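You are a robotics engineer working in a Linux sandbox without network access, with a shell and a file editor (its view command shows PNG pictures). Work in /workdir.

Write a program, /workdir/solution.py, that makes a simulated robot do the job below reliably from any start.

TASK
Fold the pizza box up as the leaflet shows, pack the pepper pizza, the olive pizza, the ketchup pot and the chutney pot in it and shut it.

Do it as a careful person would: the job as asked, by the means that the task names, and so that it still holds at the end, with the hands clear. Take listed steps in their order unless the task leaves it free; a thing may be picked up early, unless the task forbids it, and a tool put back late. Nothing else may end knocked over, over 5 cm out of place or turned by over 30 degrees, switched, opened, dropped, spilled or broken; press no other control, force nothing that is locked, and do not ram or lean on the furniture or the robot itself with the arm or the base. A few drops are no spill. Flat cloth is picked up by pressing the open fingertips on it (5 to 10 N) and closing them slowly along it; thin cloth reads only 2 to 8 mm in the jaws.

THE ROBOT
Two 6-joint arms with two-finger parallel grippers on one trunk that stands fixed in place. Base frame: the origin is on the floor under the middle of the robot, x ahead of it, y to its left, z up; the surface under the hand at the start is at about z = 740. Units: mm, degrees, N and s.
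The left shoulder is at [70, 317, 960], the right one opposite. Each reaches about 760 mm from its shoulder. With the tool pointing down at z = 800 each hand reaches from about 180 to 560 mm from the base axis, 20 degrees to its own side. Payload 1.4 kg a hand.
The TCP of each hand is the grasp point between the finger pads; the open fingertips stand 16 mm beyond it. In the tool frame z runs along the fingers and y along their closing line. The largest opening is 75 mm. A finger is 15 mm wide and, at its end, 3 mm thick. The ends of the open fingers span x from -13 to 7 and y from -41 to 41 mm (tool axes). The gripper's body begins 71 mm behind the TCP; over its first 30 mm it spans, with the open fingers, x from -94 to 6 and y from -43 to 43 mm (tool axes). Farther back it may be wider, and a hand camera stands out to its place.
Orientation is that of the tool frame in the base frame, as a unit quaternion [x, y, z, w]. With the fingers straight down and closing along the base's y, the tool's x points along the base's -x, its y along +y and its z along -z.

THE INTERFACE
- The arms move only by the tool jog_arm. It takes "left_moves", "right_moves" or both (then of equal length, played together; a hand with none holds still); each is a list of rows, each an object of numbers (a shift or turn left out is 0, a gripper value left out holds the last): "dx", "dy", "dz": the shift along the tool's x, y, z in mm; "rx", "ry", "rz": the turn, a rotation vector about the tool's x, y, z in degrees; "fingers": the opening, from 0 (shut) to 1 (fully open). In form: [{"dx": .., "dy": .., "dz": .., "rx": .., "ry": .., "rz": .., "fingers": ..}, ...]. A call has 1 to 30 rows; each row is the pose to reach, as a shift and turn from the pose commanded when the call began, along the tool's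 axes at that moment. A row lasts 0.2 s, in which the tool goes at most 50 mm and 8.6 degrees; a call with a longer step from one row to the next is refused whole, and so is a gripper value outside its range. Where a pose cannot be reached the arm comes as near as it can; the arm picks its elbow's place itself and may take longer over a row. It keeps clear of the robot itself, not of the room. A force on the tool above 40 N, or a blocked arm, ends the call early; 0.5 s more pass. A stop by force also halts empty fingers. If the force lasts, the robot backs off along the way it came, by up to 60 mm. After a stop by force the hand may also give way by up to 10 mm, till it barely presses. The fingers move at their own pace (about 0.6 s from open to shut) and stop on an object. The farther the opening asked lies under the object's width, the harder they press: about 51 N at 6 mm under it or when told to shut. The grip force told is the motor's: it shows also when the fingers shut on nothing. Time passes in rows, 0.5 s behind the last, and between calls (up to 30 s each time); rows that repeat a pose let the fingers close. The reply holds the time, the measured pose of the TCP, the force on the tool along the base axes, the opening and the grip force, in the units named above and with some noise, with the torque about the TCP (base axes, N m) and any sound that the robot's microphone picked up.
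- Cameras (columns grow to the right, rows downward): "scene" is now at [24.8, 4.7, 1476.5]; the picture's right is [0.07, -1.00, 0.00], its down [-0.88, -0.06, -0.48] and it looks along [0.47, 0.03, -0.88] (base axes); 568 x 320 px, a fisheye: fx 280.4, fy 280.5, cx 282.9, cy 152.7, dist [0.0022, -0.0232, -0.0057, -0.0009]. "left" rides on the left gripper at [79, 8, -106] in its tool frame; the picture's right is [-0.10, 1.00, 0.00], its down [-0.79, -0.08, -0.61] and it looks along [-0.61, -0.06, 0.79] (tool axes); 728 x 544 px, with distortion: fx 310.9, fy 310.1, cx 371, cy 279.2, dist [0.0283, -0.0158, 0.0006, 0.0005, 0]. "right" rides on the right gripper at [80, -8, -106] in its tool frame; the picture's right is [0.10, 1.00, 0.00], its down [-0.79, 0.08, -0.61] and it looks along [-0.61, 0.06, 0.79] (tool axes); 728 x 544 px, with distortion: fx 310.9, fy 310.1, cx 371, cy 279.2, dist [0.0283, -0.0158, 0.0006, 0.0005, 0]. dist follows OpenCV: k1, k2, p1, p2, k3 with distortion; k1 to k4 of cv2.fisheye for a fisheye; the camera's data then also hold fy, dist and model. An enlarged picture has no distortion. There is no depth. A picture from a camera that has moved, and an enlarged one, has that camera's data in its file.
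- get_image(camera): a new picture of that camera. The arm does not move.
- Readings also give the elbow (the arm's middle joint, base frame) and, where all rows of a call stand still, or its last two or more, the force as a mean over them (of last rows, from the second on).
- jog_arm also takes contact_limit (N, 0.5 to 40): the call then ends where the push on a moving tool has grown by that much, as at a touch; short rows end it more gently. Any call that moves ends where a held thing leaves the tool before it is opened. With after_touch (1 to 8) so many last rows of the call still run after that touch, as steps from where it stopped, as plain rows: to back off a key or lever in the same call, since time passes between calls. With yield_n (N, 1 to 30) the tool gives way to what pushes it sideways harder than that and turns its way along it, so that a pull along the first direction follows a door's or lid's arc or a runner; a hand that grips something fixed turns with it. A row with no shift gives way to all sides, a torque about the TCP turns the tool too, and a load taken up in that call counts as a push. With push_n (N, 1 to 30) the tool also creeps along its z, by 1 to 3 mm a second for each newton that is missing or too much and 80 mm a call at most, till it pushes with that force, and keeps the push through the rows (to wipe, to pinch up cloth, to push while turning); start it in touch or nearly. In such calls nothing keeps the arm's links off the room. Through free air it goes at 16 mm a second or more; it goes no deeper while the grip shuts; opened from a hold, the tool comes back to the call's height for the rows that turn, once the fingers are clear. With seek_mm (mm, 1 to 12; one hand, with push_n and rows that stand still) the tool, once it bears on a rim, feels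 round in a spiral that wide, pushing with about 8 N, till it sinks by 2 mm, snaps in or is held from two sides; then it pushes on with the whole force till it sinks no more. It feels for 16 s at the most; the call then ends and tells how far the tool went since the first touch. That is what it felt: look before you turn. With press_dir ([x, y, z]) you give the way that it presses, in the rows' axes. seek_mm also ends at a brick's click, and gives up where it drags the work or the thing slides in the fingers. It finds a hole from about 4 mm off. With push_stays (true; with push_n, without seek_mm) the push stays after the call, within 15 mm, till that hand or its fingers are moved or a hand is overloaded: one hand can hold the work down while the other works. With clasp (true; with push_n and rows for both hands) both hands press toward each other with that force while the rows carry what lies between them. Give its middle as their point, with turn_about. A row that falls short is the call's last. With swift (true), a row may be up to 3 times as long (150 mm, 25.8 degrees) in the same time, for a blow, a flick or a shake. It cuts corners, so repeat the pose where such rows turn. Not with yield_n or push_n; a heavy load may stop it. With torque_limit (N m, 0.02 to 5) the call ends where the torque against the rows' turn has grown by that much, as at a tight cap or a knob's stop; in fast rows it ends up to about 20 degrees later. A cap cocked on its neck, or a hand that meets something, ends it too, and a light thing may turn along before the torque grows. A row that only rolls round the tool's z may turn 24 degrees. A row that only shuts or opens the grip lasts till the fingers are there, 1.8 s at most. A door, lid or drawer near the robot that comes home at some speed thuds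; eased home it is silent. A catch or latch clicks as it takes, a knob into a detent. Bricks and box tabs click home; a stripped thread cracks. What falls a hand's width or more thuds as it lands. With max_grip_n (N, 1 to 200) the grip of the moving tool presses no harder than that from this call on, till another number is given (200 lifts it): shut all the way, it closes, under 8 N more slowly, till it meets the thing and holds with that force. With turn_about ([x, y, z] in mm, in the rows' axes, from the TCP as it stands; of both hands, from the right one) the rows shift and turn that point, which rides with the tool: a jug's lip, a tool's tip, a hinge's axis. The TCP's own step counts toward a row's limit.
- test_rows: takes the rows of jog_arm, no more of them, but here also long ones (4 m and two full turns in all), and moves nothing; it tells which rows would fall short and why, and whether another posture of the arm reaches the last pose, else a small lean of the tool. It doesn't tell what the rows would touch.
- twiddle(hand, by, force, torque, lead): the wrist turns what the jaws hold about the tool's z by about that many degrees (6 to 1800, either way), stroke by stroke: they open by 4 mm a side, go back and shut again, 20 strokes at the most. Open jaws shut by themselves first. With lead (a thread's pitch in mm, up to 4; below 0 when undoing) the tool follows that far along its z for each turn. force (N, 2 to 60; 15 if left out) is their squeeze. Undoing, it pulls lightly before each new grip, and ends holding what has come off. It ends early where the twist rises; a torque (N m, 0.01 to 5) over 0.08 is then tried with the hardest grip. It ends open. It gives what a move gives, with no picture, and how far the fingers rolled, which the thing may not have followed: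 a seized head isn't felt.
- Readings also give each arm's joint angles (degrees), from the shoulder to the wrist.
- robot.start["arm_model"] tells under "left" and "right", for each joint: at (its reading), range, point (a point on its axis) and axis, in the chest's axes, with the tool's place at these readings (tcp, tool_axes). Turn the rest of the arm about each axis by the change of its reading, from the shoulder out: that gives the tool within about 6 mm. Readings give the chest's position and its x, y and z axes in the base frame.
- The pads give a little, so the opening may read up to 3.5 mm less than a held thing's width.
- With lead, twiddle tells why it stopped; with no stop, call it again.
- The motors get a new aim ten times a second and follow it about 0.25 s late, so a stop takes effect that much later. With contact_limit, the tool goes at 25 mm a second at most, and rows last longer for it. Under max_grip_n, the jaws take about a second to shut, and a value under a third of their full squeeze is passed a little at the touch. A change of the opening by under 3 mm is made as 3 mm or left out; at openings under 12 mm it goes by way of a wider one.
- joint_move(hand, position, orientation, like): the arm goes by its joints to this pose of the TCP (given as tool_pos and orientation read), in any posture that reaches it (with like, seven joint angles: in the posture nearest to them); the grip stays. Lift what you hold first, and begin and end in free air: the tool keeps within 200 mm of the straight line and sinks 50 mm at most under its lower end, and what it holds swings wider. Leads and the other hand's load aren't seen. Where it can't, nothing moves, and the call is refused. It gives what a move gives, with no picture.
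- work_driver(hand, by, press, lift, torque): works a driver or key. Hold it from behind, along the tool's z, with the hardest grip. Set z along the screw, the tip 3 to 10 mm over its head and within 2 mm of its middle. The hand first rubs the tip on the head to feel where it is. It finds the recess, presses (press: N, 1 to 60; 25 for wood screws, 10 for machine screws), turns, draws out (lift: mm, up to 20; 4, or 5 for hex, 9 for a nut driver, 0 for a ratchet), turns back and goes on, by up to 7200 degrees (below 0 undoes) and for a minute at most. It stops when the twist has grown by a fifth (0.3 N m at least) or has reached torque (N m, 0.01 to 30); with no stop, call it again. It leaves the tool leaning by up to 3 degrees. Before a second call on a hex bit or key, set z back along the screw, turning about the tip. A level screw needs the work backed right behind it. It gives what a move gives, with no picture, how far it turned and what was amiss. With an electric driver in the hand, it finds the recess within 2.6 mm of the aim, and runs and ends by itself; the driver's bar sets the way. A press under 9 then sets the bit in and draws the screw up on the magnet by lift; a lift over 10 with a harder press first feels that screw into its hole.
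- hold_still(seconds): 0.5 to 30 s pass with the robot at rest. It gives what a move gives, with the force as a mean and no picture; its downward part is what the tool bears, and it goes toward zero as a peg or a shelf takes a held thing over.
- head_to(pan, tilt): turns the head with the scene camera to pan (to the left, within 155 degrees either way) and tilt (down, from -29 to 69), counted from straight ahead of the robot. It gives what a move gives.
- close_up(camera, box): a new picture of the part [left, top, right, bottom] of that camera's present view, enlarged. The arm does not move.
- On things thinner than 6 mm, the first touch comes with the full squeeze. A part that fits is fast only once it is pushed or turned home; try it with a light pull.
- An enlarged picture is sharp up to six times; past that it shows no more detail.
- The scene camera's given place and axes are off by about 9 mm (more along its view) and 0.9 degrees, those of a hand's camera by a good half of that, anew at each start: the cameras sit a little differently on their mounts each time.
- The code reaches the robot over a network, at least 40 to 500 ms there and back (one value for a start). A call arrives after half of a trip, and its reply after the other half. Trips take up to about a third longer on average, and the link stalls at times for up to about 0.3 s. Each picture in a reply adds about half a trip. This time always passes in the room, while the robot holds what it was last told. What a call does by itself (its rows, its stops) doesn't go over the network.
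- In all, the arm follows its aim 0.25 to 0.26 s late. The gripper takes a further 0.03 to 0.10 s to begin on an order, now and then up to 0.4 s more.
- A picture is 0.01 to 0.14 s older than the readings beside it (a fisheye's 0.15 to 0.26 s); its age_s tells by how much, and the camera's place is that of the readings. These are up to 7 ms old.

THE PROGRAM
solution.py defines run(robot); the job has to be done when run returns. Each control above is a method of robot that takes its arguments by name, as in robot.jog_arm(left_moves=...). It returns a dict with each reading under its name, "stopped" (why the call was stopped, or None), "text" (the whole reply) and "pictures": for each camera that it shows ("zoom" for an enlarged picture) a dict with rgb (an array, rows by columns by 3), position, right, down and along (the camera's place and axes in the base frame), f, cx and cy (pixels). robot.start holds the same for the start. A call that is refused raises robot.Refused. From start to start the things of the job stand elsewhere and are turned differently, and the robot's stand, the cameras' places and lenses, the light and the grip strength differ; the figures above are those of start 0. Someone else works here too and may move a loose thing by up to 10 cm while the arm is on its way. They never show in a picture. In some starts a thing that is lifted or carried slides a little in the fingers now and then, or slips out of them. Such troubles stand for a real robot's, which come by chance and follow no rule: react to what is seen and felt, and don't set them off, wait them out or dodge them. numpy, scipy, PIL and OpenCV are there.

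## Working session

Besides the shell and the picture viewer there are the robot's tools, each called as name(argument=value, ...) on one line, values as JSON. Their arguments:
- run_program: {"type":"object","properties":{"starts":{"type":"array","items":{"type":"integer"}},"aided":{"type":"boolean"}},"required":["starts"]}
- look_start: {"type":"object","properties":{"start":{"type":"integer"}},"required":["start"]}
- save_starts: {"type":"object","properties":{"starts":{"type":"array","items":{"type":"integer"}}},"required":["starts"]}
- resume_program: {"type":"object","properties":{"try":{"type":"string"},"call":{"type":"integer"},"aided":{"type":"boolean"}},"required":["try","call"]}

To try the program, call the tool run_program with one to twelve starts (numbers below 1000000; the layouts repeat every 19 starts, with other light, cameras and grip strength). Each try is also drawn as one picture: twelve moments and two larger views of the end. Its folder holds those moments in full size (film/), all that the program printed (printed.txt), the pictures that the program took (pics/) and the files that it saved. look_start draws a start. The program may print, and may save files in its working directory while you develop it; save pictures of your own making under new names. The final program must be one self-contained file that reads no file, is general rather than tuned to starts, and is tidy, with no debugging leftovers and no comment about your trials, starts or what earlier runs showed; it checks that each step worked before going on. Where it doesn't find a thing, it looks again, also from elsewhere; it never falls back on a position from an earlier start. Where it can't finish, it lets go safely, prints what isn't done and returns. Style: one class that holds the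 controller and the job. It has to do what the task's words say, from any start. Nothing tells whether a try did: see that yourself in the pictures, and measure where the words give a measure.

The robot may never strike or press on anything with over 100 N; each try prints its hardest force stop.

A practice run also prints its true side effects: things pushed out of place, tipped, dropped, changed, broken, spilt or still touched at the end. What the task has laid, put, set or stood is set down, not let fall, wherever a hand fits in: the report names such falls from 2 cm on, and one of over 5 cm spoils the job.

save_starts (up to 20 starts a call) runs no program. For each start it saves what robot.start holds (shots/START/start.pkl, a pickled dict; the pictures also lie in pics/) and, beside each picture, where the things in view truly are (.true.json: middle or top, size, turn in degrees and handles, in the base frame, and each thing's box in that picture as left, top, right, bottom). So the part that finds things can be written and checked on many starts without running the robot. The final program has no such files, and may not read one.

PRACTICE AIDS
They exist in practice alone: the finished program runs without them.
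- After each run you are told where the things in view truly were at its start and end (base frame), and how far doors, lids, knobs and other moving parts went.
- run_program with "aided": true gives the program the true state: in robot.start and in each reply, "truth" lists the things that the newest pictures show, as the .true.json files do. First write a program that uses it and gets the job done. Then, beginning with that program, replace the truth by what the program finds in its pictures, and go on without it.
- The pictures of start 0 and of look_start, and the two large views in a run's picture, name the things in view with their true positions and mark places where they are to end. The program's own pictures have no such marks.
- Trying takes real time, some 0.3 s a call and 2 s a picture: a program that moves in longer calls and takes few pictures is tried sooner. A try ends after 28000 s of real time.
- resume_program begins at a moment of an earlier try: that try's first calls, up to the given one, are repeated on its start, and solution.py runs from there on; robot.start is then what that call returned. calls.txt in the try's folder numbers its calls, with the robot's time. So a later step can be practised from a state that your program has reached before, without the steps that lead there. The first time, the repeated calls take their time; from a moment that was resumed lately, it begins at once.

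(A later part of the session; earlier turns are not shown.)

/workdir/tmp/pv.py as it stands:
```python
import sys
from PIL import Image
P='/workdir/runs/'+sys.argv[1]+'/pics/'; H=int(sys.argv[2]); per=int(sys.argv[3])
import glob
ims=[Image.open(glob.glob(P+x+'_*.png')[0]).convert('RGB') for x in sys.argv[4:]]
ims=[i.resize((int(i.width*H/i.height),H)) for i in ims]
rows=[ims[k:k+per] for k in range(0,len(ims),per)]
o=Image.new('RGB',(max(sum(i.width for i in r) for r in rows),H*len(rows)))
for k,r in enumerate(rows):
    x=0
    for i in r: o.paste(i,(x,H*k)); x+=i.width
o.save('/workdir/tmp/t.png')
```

View /workdir/tmp/t.png

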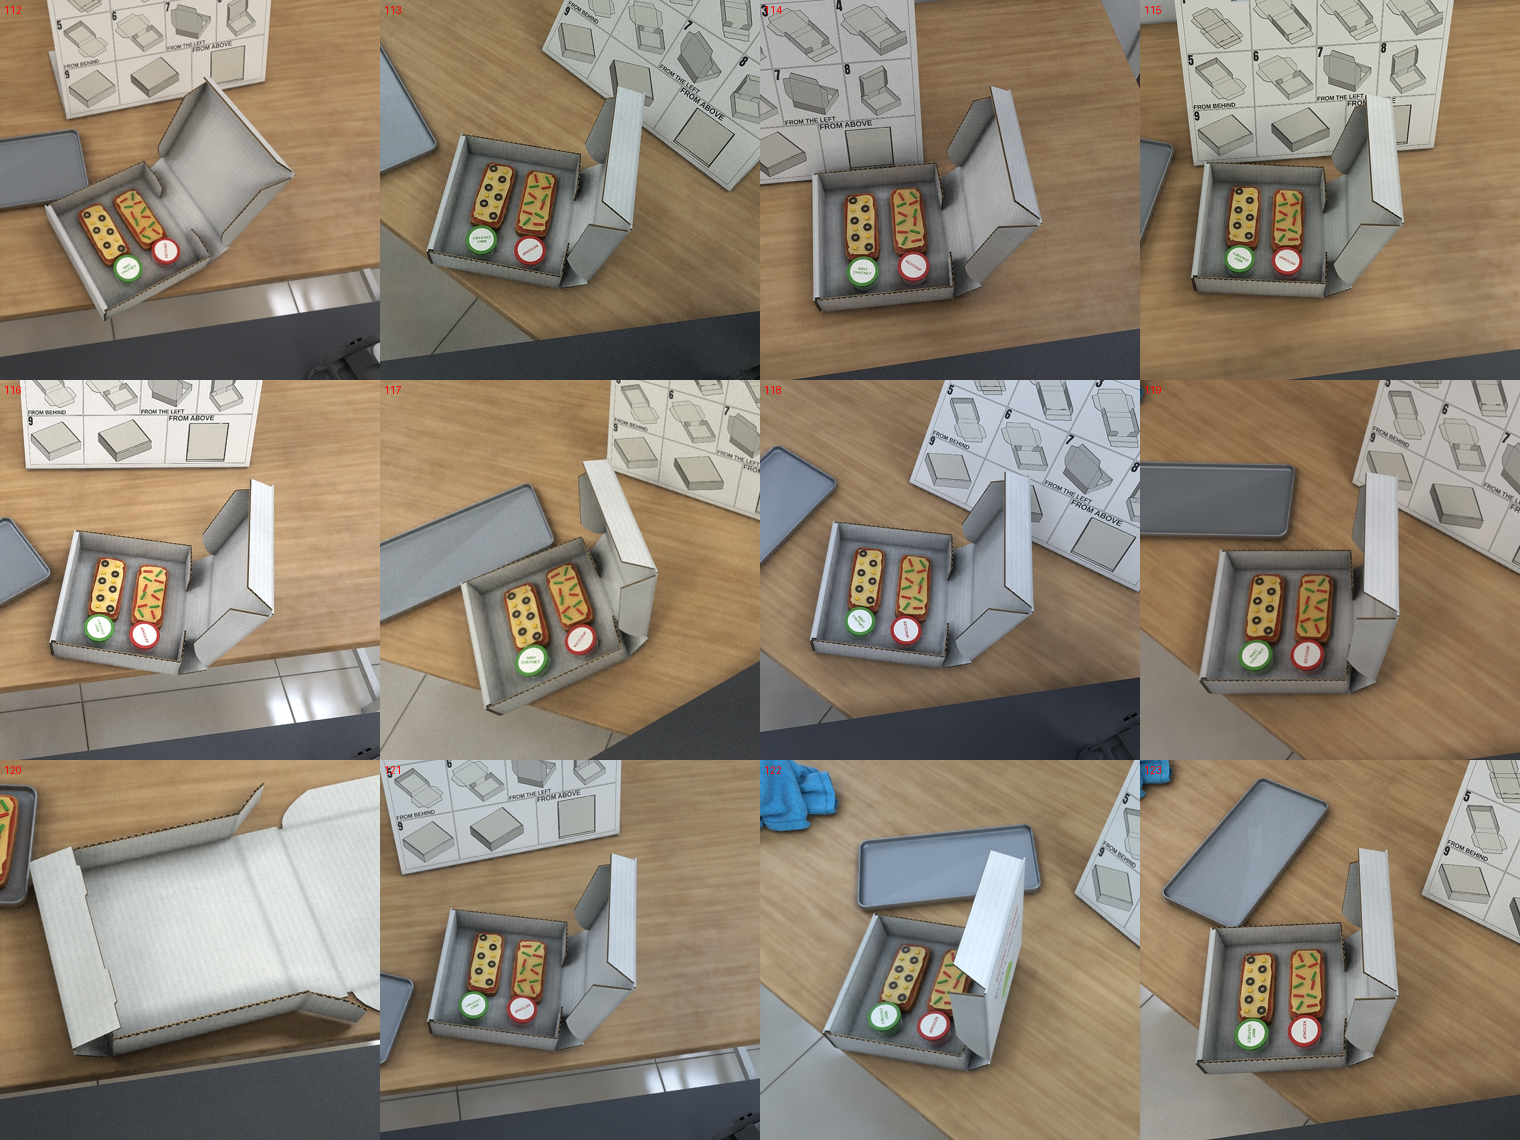

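```bash
cd /workdir && sed -n 20,200p src/e_fold.py
```

```text
    def touch_down(self, way, rows):
        """Goes down row by row till the fingertip bears on something. Gives its place and the force on it."""
        hand = way['hand']
        for row in rows:
            self.move({hand: [row]}, 5)
            if self.force(hand)[2] > 10:
                break
        return self.felt(way), max(self.force(hand)[2], 0)

    def press(self, hold, push=(0, 0, 0)):
        """Presses the base on the table, bracing it against a push."""
        hand, spot = hold['hand'], hold['spot']
        self.settle(hand, self.stroke(hold, spot + 10 * Z))
        spot, borne = self.touch_down(hold, [self.stroke(hold, spot + height * Z) for height in (1, -3)])
        force = -(24 - borne / 2) * Z - push
        self.move({hand: [self.stroke(hold, spot, share * force) for share in (0.33, 0.67, 1)]}, 8)
        self.bear_down(hand, self.stroke(hold, spot, force), 0, 23)

    def let_up(self, hold):
        spot = self.felt(hold)
        self.move({hold['hand']: [self.stroke(hold, spot, -6 * Z), self.stroke(hold, spot + 8 * Z), self.stroke(hold, spot + 68 * Z)]}, 20)

    def ear_pose(self, ear, flip, lean, angle, side):
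        """The place between the fingertips and the tool's axes that hold an ear at these angles of its own and of its side."""
        sign, end = SIDES[ear.split()[0]], 1 if 'back' in ear else -1
        axes, shift = self.panel_frames({**self.angles, ear: angle, PANELS[ear][0]: side})[ear]
        grasp = np.stack([flip * end * Y, np.cross(-sign * X, flip * end * Y), -sign * X], 1) @ about(1, -flip * lean)
        return shift + axes @ vec(sign * 131, end * (93.1 + 40 - lean / 8), CARD / 2), axes @ grasp

    def ear_options(self, ear):
        """Ways to take an ear from above and turn it in, all the way or a part of it."""
        options, start = [], self.angles[ear]
        grasps = [(1, 0), (1, 14), (1, 28), (-1, -24), (-1, -12), (-1, 0), (-1, 12), (-1, 24)]
        extents = (145, 0), (132, 0.6), (100, 2.8), (80, 3.2)
        for (flip, lean), askew, (most, cost) in itertools.product(grasps, (0, 24), extents):
            if most > 100 or start < 30:
                above = self.ear_pose(ear, flip, lean, start, 86)[0] + 50 * Z
                places, axes = zip(*[self.ear_pose(ear, flip, lean, angle, 86) for angle in np.linspace(start + askew, most, 5)])
                options.append(self.option(np.array([axes[0], *axes]), [above, *places], 44, cost=cost + (lean / 40) ** 2 + askew / 80,
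                                           flip=flip, lean=lean, most=most, askew=askew))
        return options

    def fold_ear(self, way, ear):
        hand, side, most = way['hand'], self.angles[PANELS[ear][0]], way['most']

        def hold(angle, side, opening, height=0.0, askew=0.0):
            place = self.ear_pose(ear, way['flip'], way['lean'], angle, side)[0]
            axes = self.ear_pose(ear, way['flip'], way['lean'], angle + askew, side)[1]
            return self.stroke(way, place + height * Z, opening=opening, axes=axes)

        start, upright = self.angles[ear], np.clip(side, 84, 88)
        self.settle(hand, hold(start, side, 44, 30, way['askew']))
        self.move({hand: [hold(start, side, 44, 0, way['askew']), hold(start, side, 16, 0, way['askew']),
                          hold(start + way['askew'], upright, 0)]}, 10, rest=4, max_grip_n=25)
        start += way['askew']
        self.expect_between(ear, start - 30, 98)
        for part in np.array_split(np.linspace(start, most, 24), 3):
            self.move({hand: [hold(angle, upright, 0) for angle in part]}, 12)
        held, reached = 1.2 < self.reading[hand + '_grip_width'] < 5, most
        if 100 < most < 145:
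            onward = np.linspace(most, 147 - 3.5 * way['flip'], 5)
            pushes = [hold(angle, upright, 13, askew=most - angle) for angle in onward]
            self.move({hand: [hold(most, upright, 13)] * 3 + pushes}, 8)
            reached = 145
        self.call('hold_still', seconds=12 if most > 100 else 5)
        rest = 0.62 * reached
        if held:
            self.expect(9, **{ear: max(0.6 * reached - 2, start)})
        self.doubts[PANELS[ear][0]] = 0 if self.locked else 6
        self.move({hand: [hold(angle, upright, 13 * (reached > most)) for angle in np.linspace(most, rest, 10)] + [hold(rest, upright, 30)] * 3 + [hold(rest, upright, 30, 55)]}, 15)

    def front_options(self):
        """Ways to raise the front wall with one finger and to fold its inner wall over with the other."""
        path = [(-210, 60, 32), (-199, 0, 10), (-199, 0, 32), (-115, 70, 32), (-180, 30, 40), (-112, 50, 40), (-112, 32, 23), (-122, 12, 0), (-122, 75, 0)]
        return [self.option([self.tool_axes(Y, back, lean, flip) for _, _, back in path], [(x, y, z) for y, z, _ in path], OPEN, -flip,
                            (lean / 35) ** 2 + abs(x) / 100, x=x, lean=lean, flip=flip)
                for x, lean, flip in itertools.product((-20, 0, 20), (-26, -13, 0, 13, 26), (1, -1))]

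    def lift_front(self, way, push):
        """Bends the flat front wall up a little by its edge, then gets a fingertip under it and swings it up."""
        hand, low = way['hand'], 5 * abs(cos_sin(way['lean'])[1])

        def hook(back, angle, radius, push=0.0, lift=0.0, height=0.0):
            c, s = cos_sin(angle)
            place = vec(way['x'], -96.6 - radius * c, radius * s + low + height)
            return self.stroke(way, place, (0, push * c + lift * s, lift * c - push * s), axes=self.tool_axes(Y, back, way['lean'], way['flip']))

        def meet_edge(back, push, down):
            self.settle(hand, hook(back, 0, 114, height=8))
            self.move({hand: [hook(back, 0, 111, height=-3)]}, 4)
            ground = self.felt(way)[2] - low + 3.5 - 1.5 * down
            self.move({hand: [hook(back, 0, 111, height=ground)] + [hook(back, 0, 102.7, share * push, -down, ground) for share in (0, 0.3, 0.6, 0.8, 1, 1)]}, 6)

        flat = self.on_panel('inner wall', (0, -199, 0))[2] < 7
        self.expect(15, front_wall=28)
        self.expect(10, wall_top=self.angles['wall top'] + 4, inner_wall=self.angles['inner wall'] + 1)
        if flat:
            meet_edge(10, push, 3)
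            self.move({hand: [hook(10, angle, 102.7 - angle / 10, push * (1 - angle / 120), 3) for angle in np.linspace(3, 33, 8)]}, 10)
            self.move({hand: [hook(10, 16, 102, 8), hook(10, 6, 103, 2), hook(10, 7, 118)]}, 12)
        meet_edge(32, 8, 0)
        for stages in (((4, 100, 10, 3), (20, 96, 10, 3)), ((20, 96, 10, 3), (45, 80, 4, 3)), ((45, 80, 4, 3), (76, 72, 1, 3))):
            self.move({hand: [hook(32, *stage) for stage in np.linspace(*stages, 6)]}, 8)
        self.move({hand: [hook(32, angle, radius) for angle, radius in ((60, 76), (45, 80), (28, 88), (26, 130), (50, 150))]}, 14)

    def astride(self, way, y, z, back, opening=OPEN, push=0.0, load=(0, 0, 0), asked=None):
        """The waypoint with the outer fingertip at a place by the front wall and pushing, the inner one bearing a load."""
        row = self.stroke(way, vec(way['x'], y, z), push * Y, opening, self.tool_axes(Y, back, way['lean'], way['flip']))
        row[:6] += self.spring(way['hand'], row[:6], vec(0, -way['finger'] * opening / 2, TIP), self.box_frame()[1] @ vec(*load))
        return np.r_[row[:6], opening if asked is None else asked]

    def fold_inner_wall(self, way):
        """Pushes the front wall upright and folds the inner wall over the ears. The wall top has to give first, which
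        takes a short lever; a long one then does the rest gently, so that the ears stay where they are."""
        hand, wall, bent = way['hand'], self.angles['front wall'], self.angles['wall top'] + self.angles['inner wall']

        def over(bend, back, radius, gap, force, wall=90, off=0):
            upright, place = (self.on_panel('inner wall', (0, -153.3 - radius, -off), front_wall=angle, wall_top=min(bend, 90),
                                            inner_wall=max(bend - 90, 0)) for angle in (90, wall))
            (c, s), (ahead, down) = cos_sin(back), cos_sin(bend)
            opening = max((upright[1] + 98.1 + gap) / c, 14)
            return self.astride(way, place[1] - opening * c, place[2] - opening * s + 8 * abs(cos_sin(way['lean'])[1]), back, opening,
                                2 * (gap == 0), (0, force * max(ahead, 0), -force * down))

        def push_up(radius):
            self.settle(hand, over(bent, 40, radius, 10, 0, max(wall - 16, 12), 2))
            self.move({hand: [over(bent, 40, radius, 10, 0, angle, 2) for angle in np.linspace(wall - 10, 90, 12)]}, 8)

        def fold(stages):
            for stage in stages:
                self.move({hand: [over(*stage)]}, 6, rest=1, max_grip_n=200)

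        def behind(angle):
            _, y, z = self.on_panel('front wall', (0, -152, -1), front_wall=angle)
            height = min(z - 4, 16)
            return self.astride(way, y + height / 4, min(z - height + max(angle - 70, 0) / 2, 45), 14, push=2 + angle / 30)

        edge, top = self.on_panel('inner wall', (0, -199.3, 0)), self.on_panel('front wall', (0, -152, -1))
        self.expect(25, front_wall=50, wall_top=50, inner_wall=45)
        if bent < 56:
            _, y, z = edge
            self.move({hand: [self.astride(way, min(y, -150) - 45, height, 40, 14) for height in (z + 30, z - 25)]}, 20)
            if bent < 28:
                push_up(17)
                fold([(18, 40, 17, 10, 11), (32, 40, 17, 9, 13), (46, 40, 18, 9, 12), (60, 39, 19, 9, 10), (72, 36, 20, 9, 8)])
                wall, bent = 52, 32
                self.move({hand: [over(bend, 40, 19, 10, 0) for bend in (55, 40)] + [over(bent, 40, 19, 10, 0, angle, 6) for angle in (80, 60, 40)]}, 10)
            push_up(30)
            stages = [(36, 40, 30, 9, 6), (48, 40, 30, 9, 8), (62, 38, 30, 9, 7), (76, 33, 30, 8, 6), (90, 24, 31, 5, 6)]
            fold([stage for stage in stages if stage[0] > bent])
        else:
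            _, y, z = top
            self.move({hand: [self.astride(way, y - 12, 100, 14)]}, 20)
            self.settle(hand, self.astride(way, y - 12, z + 15, 14))
            self.move({hand: [self.astride(way, y - 12, max(z - 16, 1), 14)]}, 10)
            self.move({hand: [behind(angle) for angle in np.linspace(wall, 90, 12)]}, 8)
            self.move({hand: [self.astride(way, -98.1, 44, back, push=5) for back in (20, 27, 34, 40)]}, 8)
            fold([(54, 40, 30, 0, 0), (72, 33, 31, 0, 3), (90, 24, 31, 0, 6)])
        fold([(110, 15, 32, 0, 8), (125, 11, 34, 0, 6), (140, 7, 36, 0, 4), (150, 3, 39, 0, 3)])

    def seat_tabs(self, way):
        """Pinches the double wall flat and draws it down, till its tabs click into their slots."""
        hand = way['hand']
        for height in (15, 13, 11):
            self.move({hand: [self.astride(way, -98.1, height, 0, 28, 3)]}, 6, max_grip_n=200)
            self.move({hand: [self.astride(way, -98.1, height, 0, 12, 3, asked=0)]}, 4, rest=6)
            if self.reading[hand + '_grip_width'] < 12:
                for grip in (20, 12, 5):
                    self.move({hand: [self.astride(way, -98.1, 10, 0, 10, load=-20 * Z, asked=0)]}, 4, rest=6, max_grip_n=grip)
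            if 'click' in self.heard:
                break
        top = self.felt(dict(way, finger=0))[1] - 1.5
        self.move({hand: [self.astride(way, -98.1 - gap, 14, 0, 10 + 2 * gap) for gap in (5, 10, 20, 32)] + [self.astride(way, -130, 80, 0, 74)]}, 15, max_grip_n=200)
        if 'click' not in self.heard:
            self.settle(hand, self.astride(way, top, 66, 0, 3))
            self.move({hand: [self.astride(way, top, 53, 0, 3, load=-force * Z) for force in (0, 10, 20)]}, 4, rest=3)
            self.move({hand: [self.astride(way, top, height, 0, 3) for height in (56, 90)]}, 15)
```

```bash
cd /workdir && python tmp/pv.py 109_start120 370 4 331 336 343 366 394 412 417 429 470 531 && sed -n '285,356p' runs/109_start120/calls.txt | awk '{printf "%s:%s:%s ", $1,$2,substr($4,1,3)}'
```

```text
285:628.0:jog 286:630.0:jog 287:630.9:joi 288:635.9:jog 289:636.0:clo 290:636.9:clo 291:637.2:clo 292:639.8:joi 293:642.8:jog 294:642.9:get 295:645.0:jog 296:645.8:jog 297:646.8:jog 298:648.0:jog 299:648.8:joi 300:654.0:jog 301:654.1:get 302:656.4:jog 303:657.2:jog 304:658.0:jog 305:658.8:jog 306:659.6:jog 307:660.4:jog 308:661.9:jog 309:665.5:jog 310:667.7:jog 311:670.3:jog 312:671.5:jog 313:672.3:jog 314:673.1:jog 315:673.9:jog 316:674.8:jog 317:676.0:jog 318:679.2:jog 319:681.4:jog 320:683.2:jog 321:685.0:jog 322:688.8:jog 323:688.9:get 324:691.8:jog 325:692.8:jog 326:693.6:jog 327:699.2:jog 328:700.4:jog 329:701.8:jog 330:703.2:jog 331:704.5:jog 332:706.2:jog 333:707.6:jog 334:708.8:jog 335:709.8:jog 336:710.8:jog 337:712.3:jog 338:714.8:jog 339:716.0:jog 340:717.0:jog 341:717.8:joi 342:719.0:jog 343:720.8:jog 344:721.6:jog 345:722.4:joi 346:723.6:jog 347:725.3:jog 348:731.3:jog 349:733.7:jog 350:733.8:clo 351:734.9:clo 352:735.2:clo 353:748.9:joi 354:754.3:jog 355:754.4:get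 356:756.3:jog 
```

View /workdir/tmp/t.png

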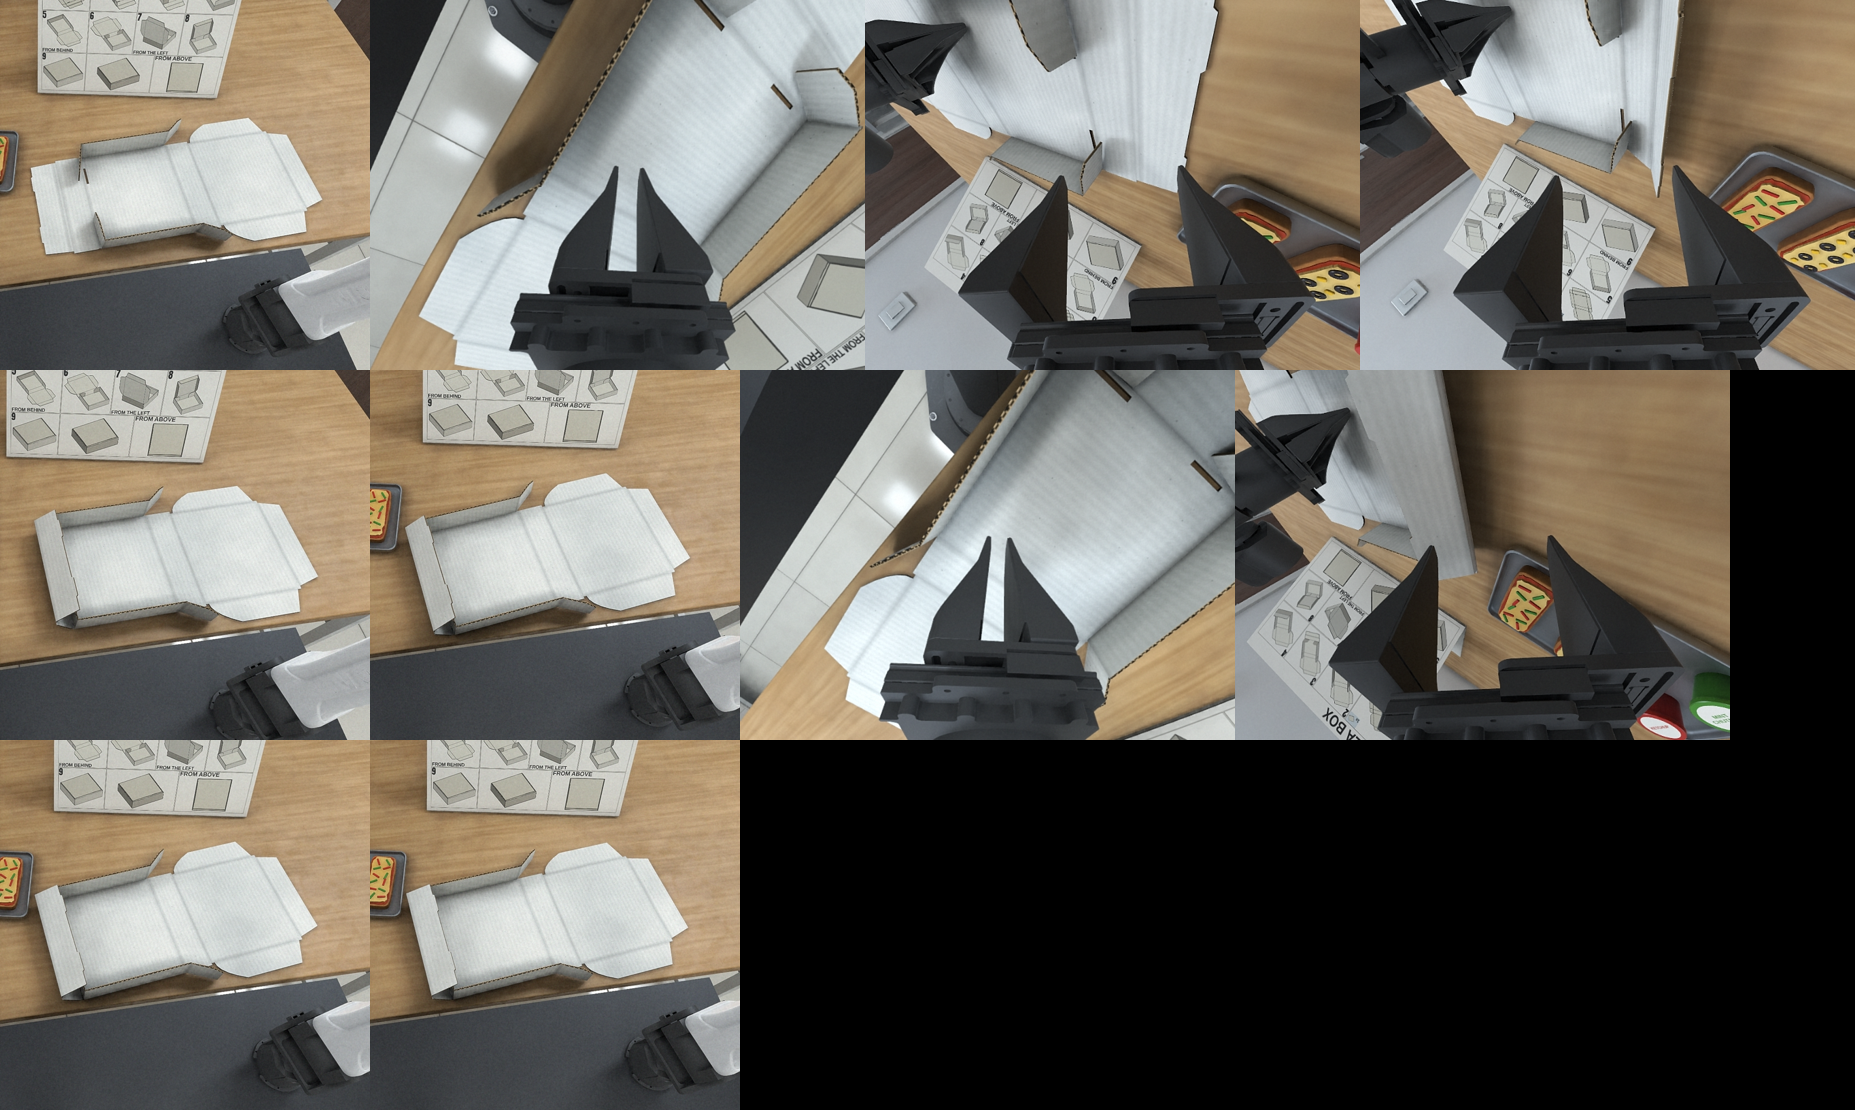

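```bash
cd /workdir && cmp solution.py final_latest.py && echo same && wc -l solution.py && python3 -c "import ast;t=ast.parse(open('solution.py').read());print([ (type(n).__name__, getattr(n,'name',None)) for n in t.body if isinstance(n,(ast.ClassDef,ast.FunctionDef))])" && grep -n -i -E "open\(|pickle|truth|imwrite|np\.save|np\.load|start [0-9]|trial|earlier run|TODO|debug" solution.py | head -30; ls -d */ | head -40
```

```text
same
2547 solution.py
[('FunctionDef', 'mirrored'), ('FunctionDef', 'symmetric'), ('FunctionDef', 'vec'), ('FunctionDef', 'unit'), ('FunctionDef', 'turn'), ('FunctionDef', 'turn_vector'), ('FunctionDef', 'about'), ('FunctionDef', 'apply'), ('FunctionDef', 'cos_sin'), ('FunctionDef', 'inside'), ('FunctionDef', 'box_distance'), ('ClassDef', 'Trouble'), ('ClassDef', 'PizzaBoxJob'), ('FunctionDef', 'run')]
814:                    trials = slack + np.vstack([np.zeros(6), 0.01 * np.eye(6)])
815:                    errors = (self.project(view, points[seen], trials)[0] * across[seen]).sum(-1) - target[seen]
2177:            self.expect_open()
2184:    def expect_open(self):
2444:            self.expect_open()
__pycache__/
dev/
pics/
runs/
shots/
src/
src_ctx10/
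src_ctx11/
src_ctx12/
src_ctx13/
src_ctx13a/
src_ctx14/
src_ctx15/
src_ctx16a/
src_ctx16b/
src_ctx17/
src_ctx17b/
src_ctx18/
src_ctx18b/
src_ctx19/
src_ctx20/
src_ctx20a/
src_ctx8/
src_ctx9/
start0/
tmp/
```

```bash
cd /workdir; ls -dt */*109* 2>/dev/null | head -20
```

```text
runs/109_start113
runs/109_start122
runs/109_start119
runs/109_start117
runs/109_start115
runs/109_start121
runs/109_start114
runs/109_start116
runs/109_start123
runs/109_start112
runs/109_start118
runs/109_start120
runs/097_start109
```

```bash
cd /workdir && for s in $(seq 112 123); do echo "== $s"; cut -c1-200 runs/109_start$s/printed.txt | tail -8; echo "   held-thing-left stops: $(grep -c -i 'left the tool' runs/109_start$s/calls.txt)"; done; head -5 runs/109_start112/calls.txt | cut -c1-200
```

```text
== 112
fold the right side: the arm was stopped: stopped in row 1 (right hand): the force on the tool passed its limit at 40 N (the readings are from after the stop); the commanded pose is now the measured o
The box is folded, packed and shut.
   held-thing-left stops: 0
== 113
The box is folded, packed and shut.
   held-thing-left stops: 0
== 114
fold the left side: the arm was stopped: stopped in row 3 (left hand): the force on the tool passed its limit at 40 N (the readings are from after the stop); the commanded pose is now the measured one
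shut the lid: the flap has not turned in
The box is folded, packed and shut.
   held-thing-left stops: 0
== 115
The box is folded, packed and shut.
   held-thing-left stops: 0
== 116
The box is folded, packed and shut.
   held-thing-left stops: 0
== 117
find the blank: the arm was stopped: left hand out of reach, approached as far as the arm can: row 1 (row 1: joint 4 at its end (1 is at the shoulder); short by 3.0 mm and 0.0 degrees)
find the blank: the arm was stopped: left hand out of reach, approached as far as the arm can: row 1 (row 1: joint 4 at its end (1 is at the shoulder); short by 3.0 mm and 0.0 degrees)
The box is folded, packed and shut.
   held-thing-left stops: 0
== 118
The box is folded, packed and shut.
   held-thing-left stops: 0
== 119
lock the front wall: the arm was stopped: left hand out of reach, approached as far as the arm can: row 1 (row 1: joint 4 at its end (1 is at the shoulder); short by 40.0 mm and 6.0 degrees)
The box is folded, packed and shut.
   held-thing-left stops: 0
== 120
lock the front wall: the arm was stopped: stopped in row 4 (left hand): the force on the tool passed its limit at 42 N (the readings are from after the stop); the commanded pose is now the measured on
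Not done: lock the front wall; turn in the left back ear; turn in the right back ear; fold the flap; fold the left wing; fold the right wing; pack the pepper pizza; pack the olive pizza; pack the ketc
   held-thing-left stops: 0
== 121
The box is folded, packed and shut.
   held-thing-left stops: 0
== 122
fold the right side: the arm was stopped: stopped in row 5 (right hand): the force on the tool passed its limit at 40 N (the readings are from after the stop); the commanded pose is now the measured o
fold the right side: the box is not as it was
lock the front wall: the arm was stopped: left hand out of reach, approached as far as the arm can: row 1 (row 1: joint 4 at its end (1 is at the shoulder); short by 37.0 mm and 5.0 degrees)
turn in the right back ear: the arm was stopped: left hand out of reach, approached as far as the arm can: row 1 (row 1: joint 6 at its end (1 is at the shoulder); short by 5.0 mm and 2.0 degrees)
shut the lid: the flap has not turned in
The box is folded, packed and shut.
   held-thing-left stops: 0
== 123
The box is folded, packed and shut.
   held-thing-left stops: 0
1 2.9 s jog_arm
2 5.6 s jog_arm
3 6.8 s head_to
4 7.8 s hold_still
5 7.9 s get_image
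```

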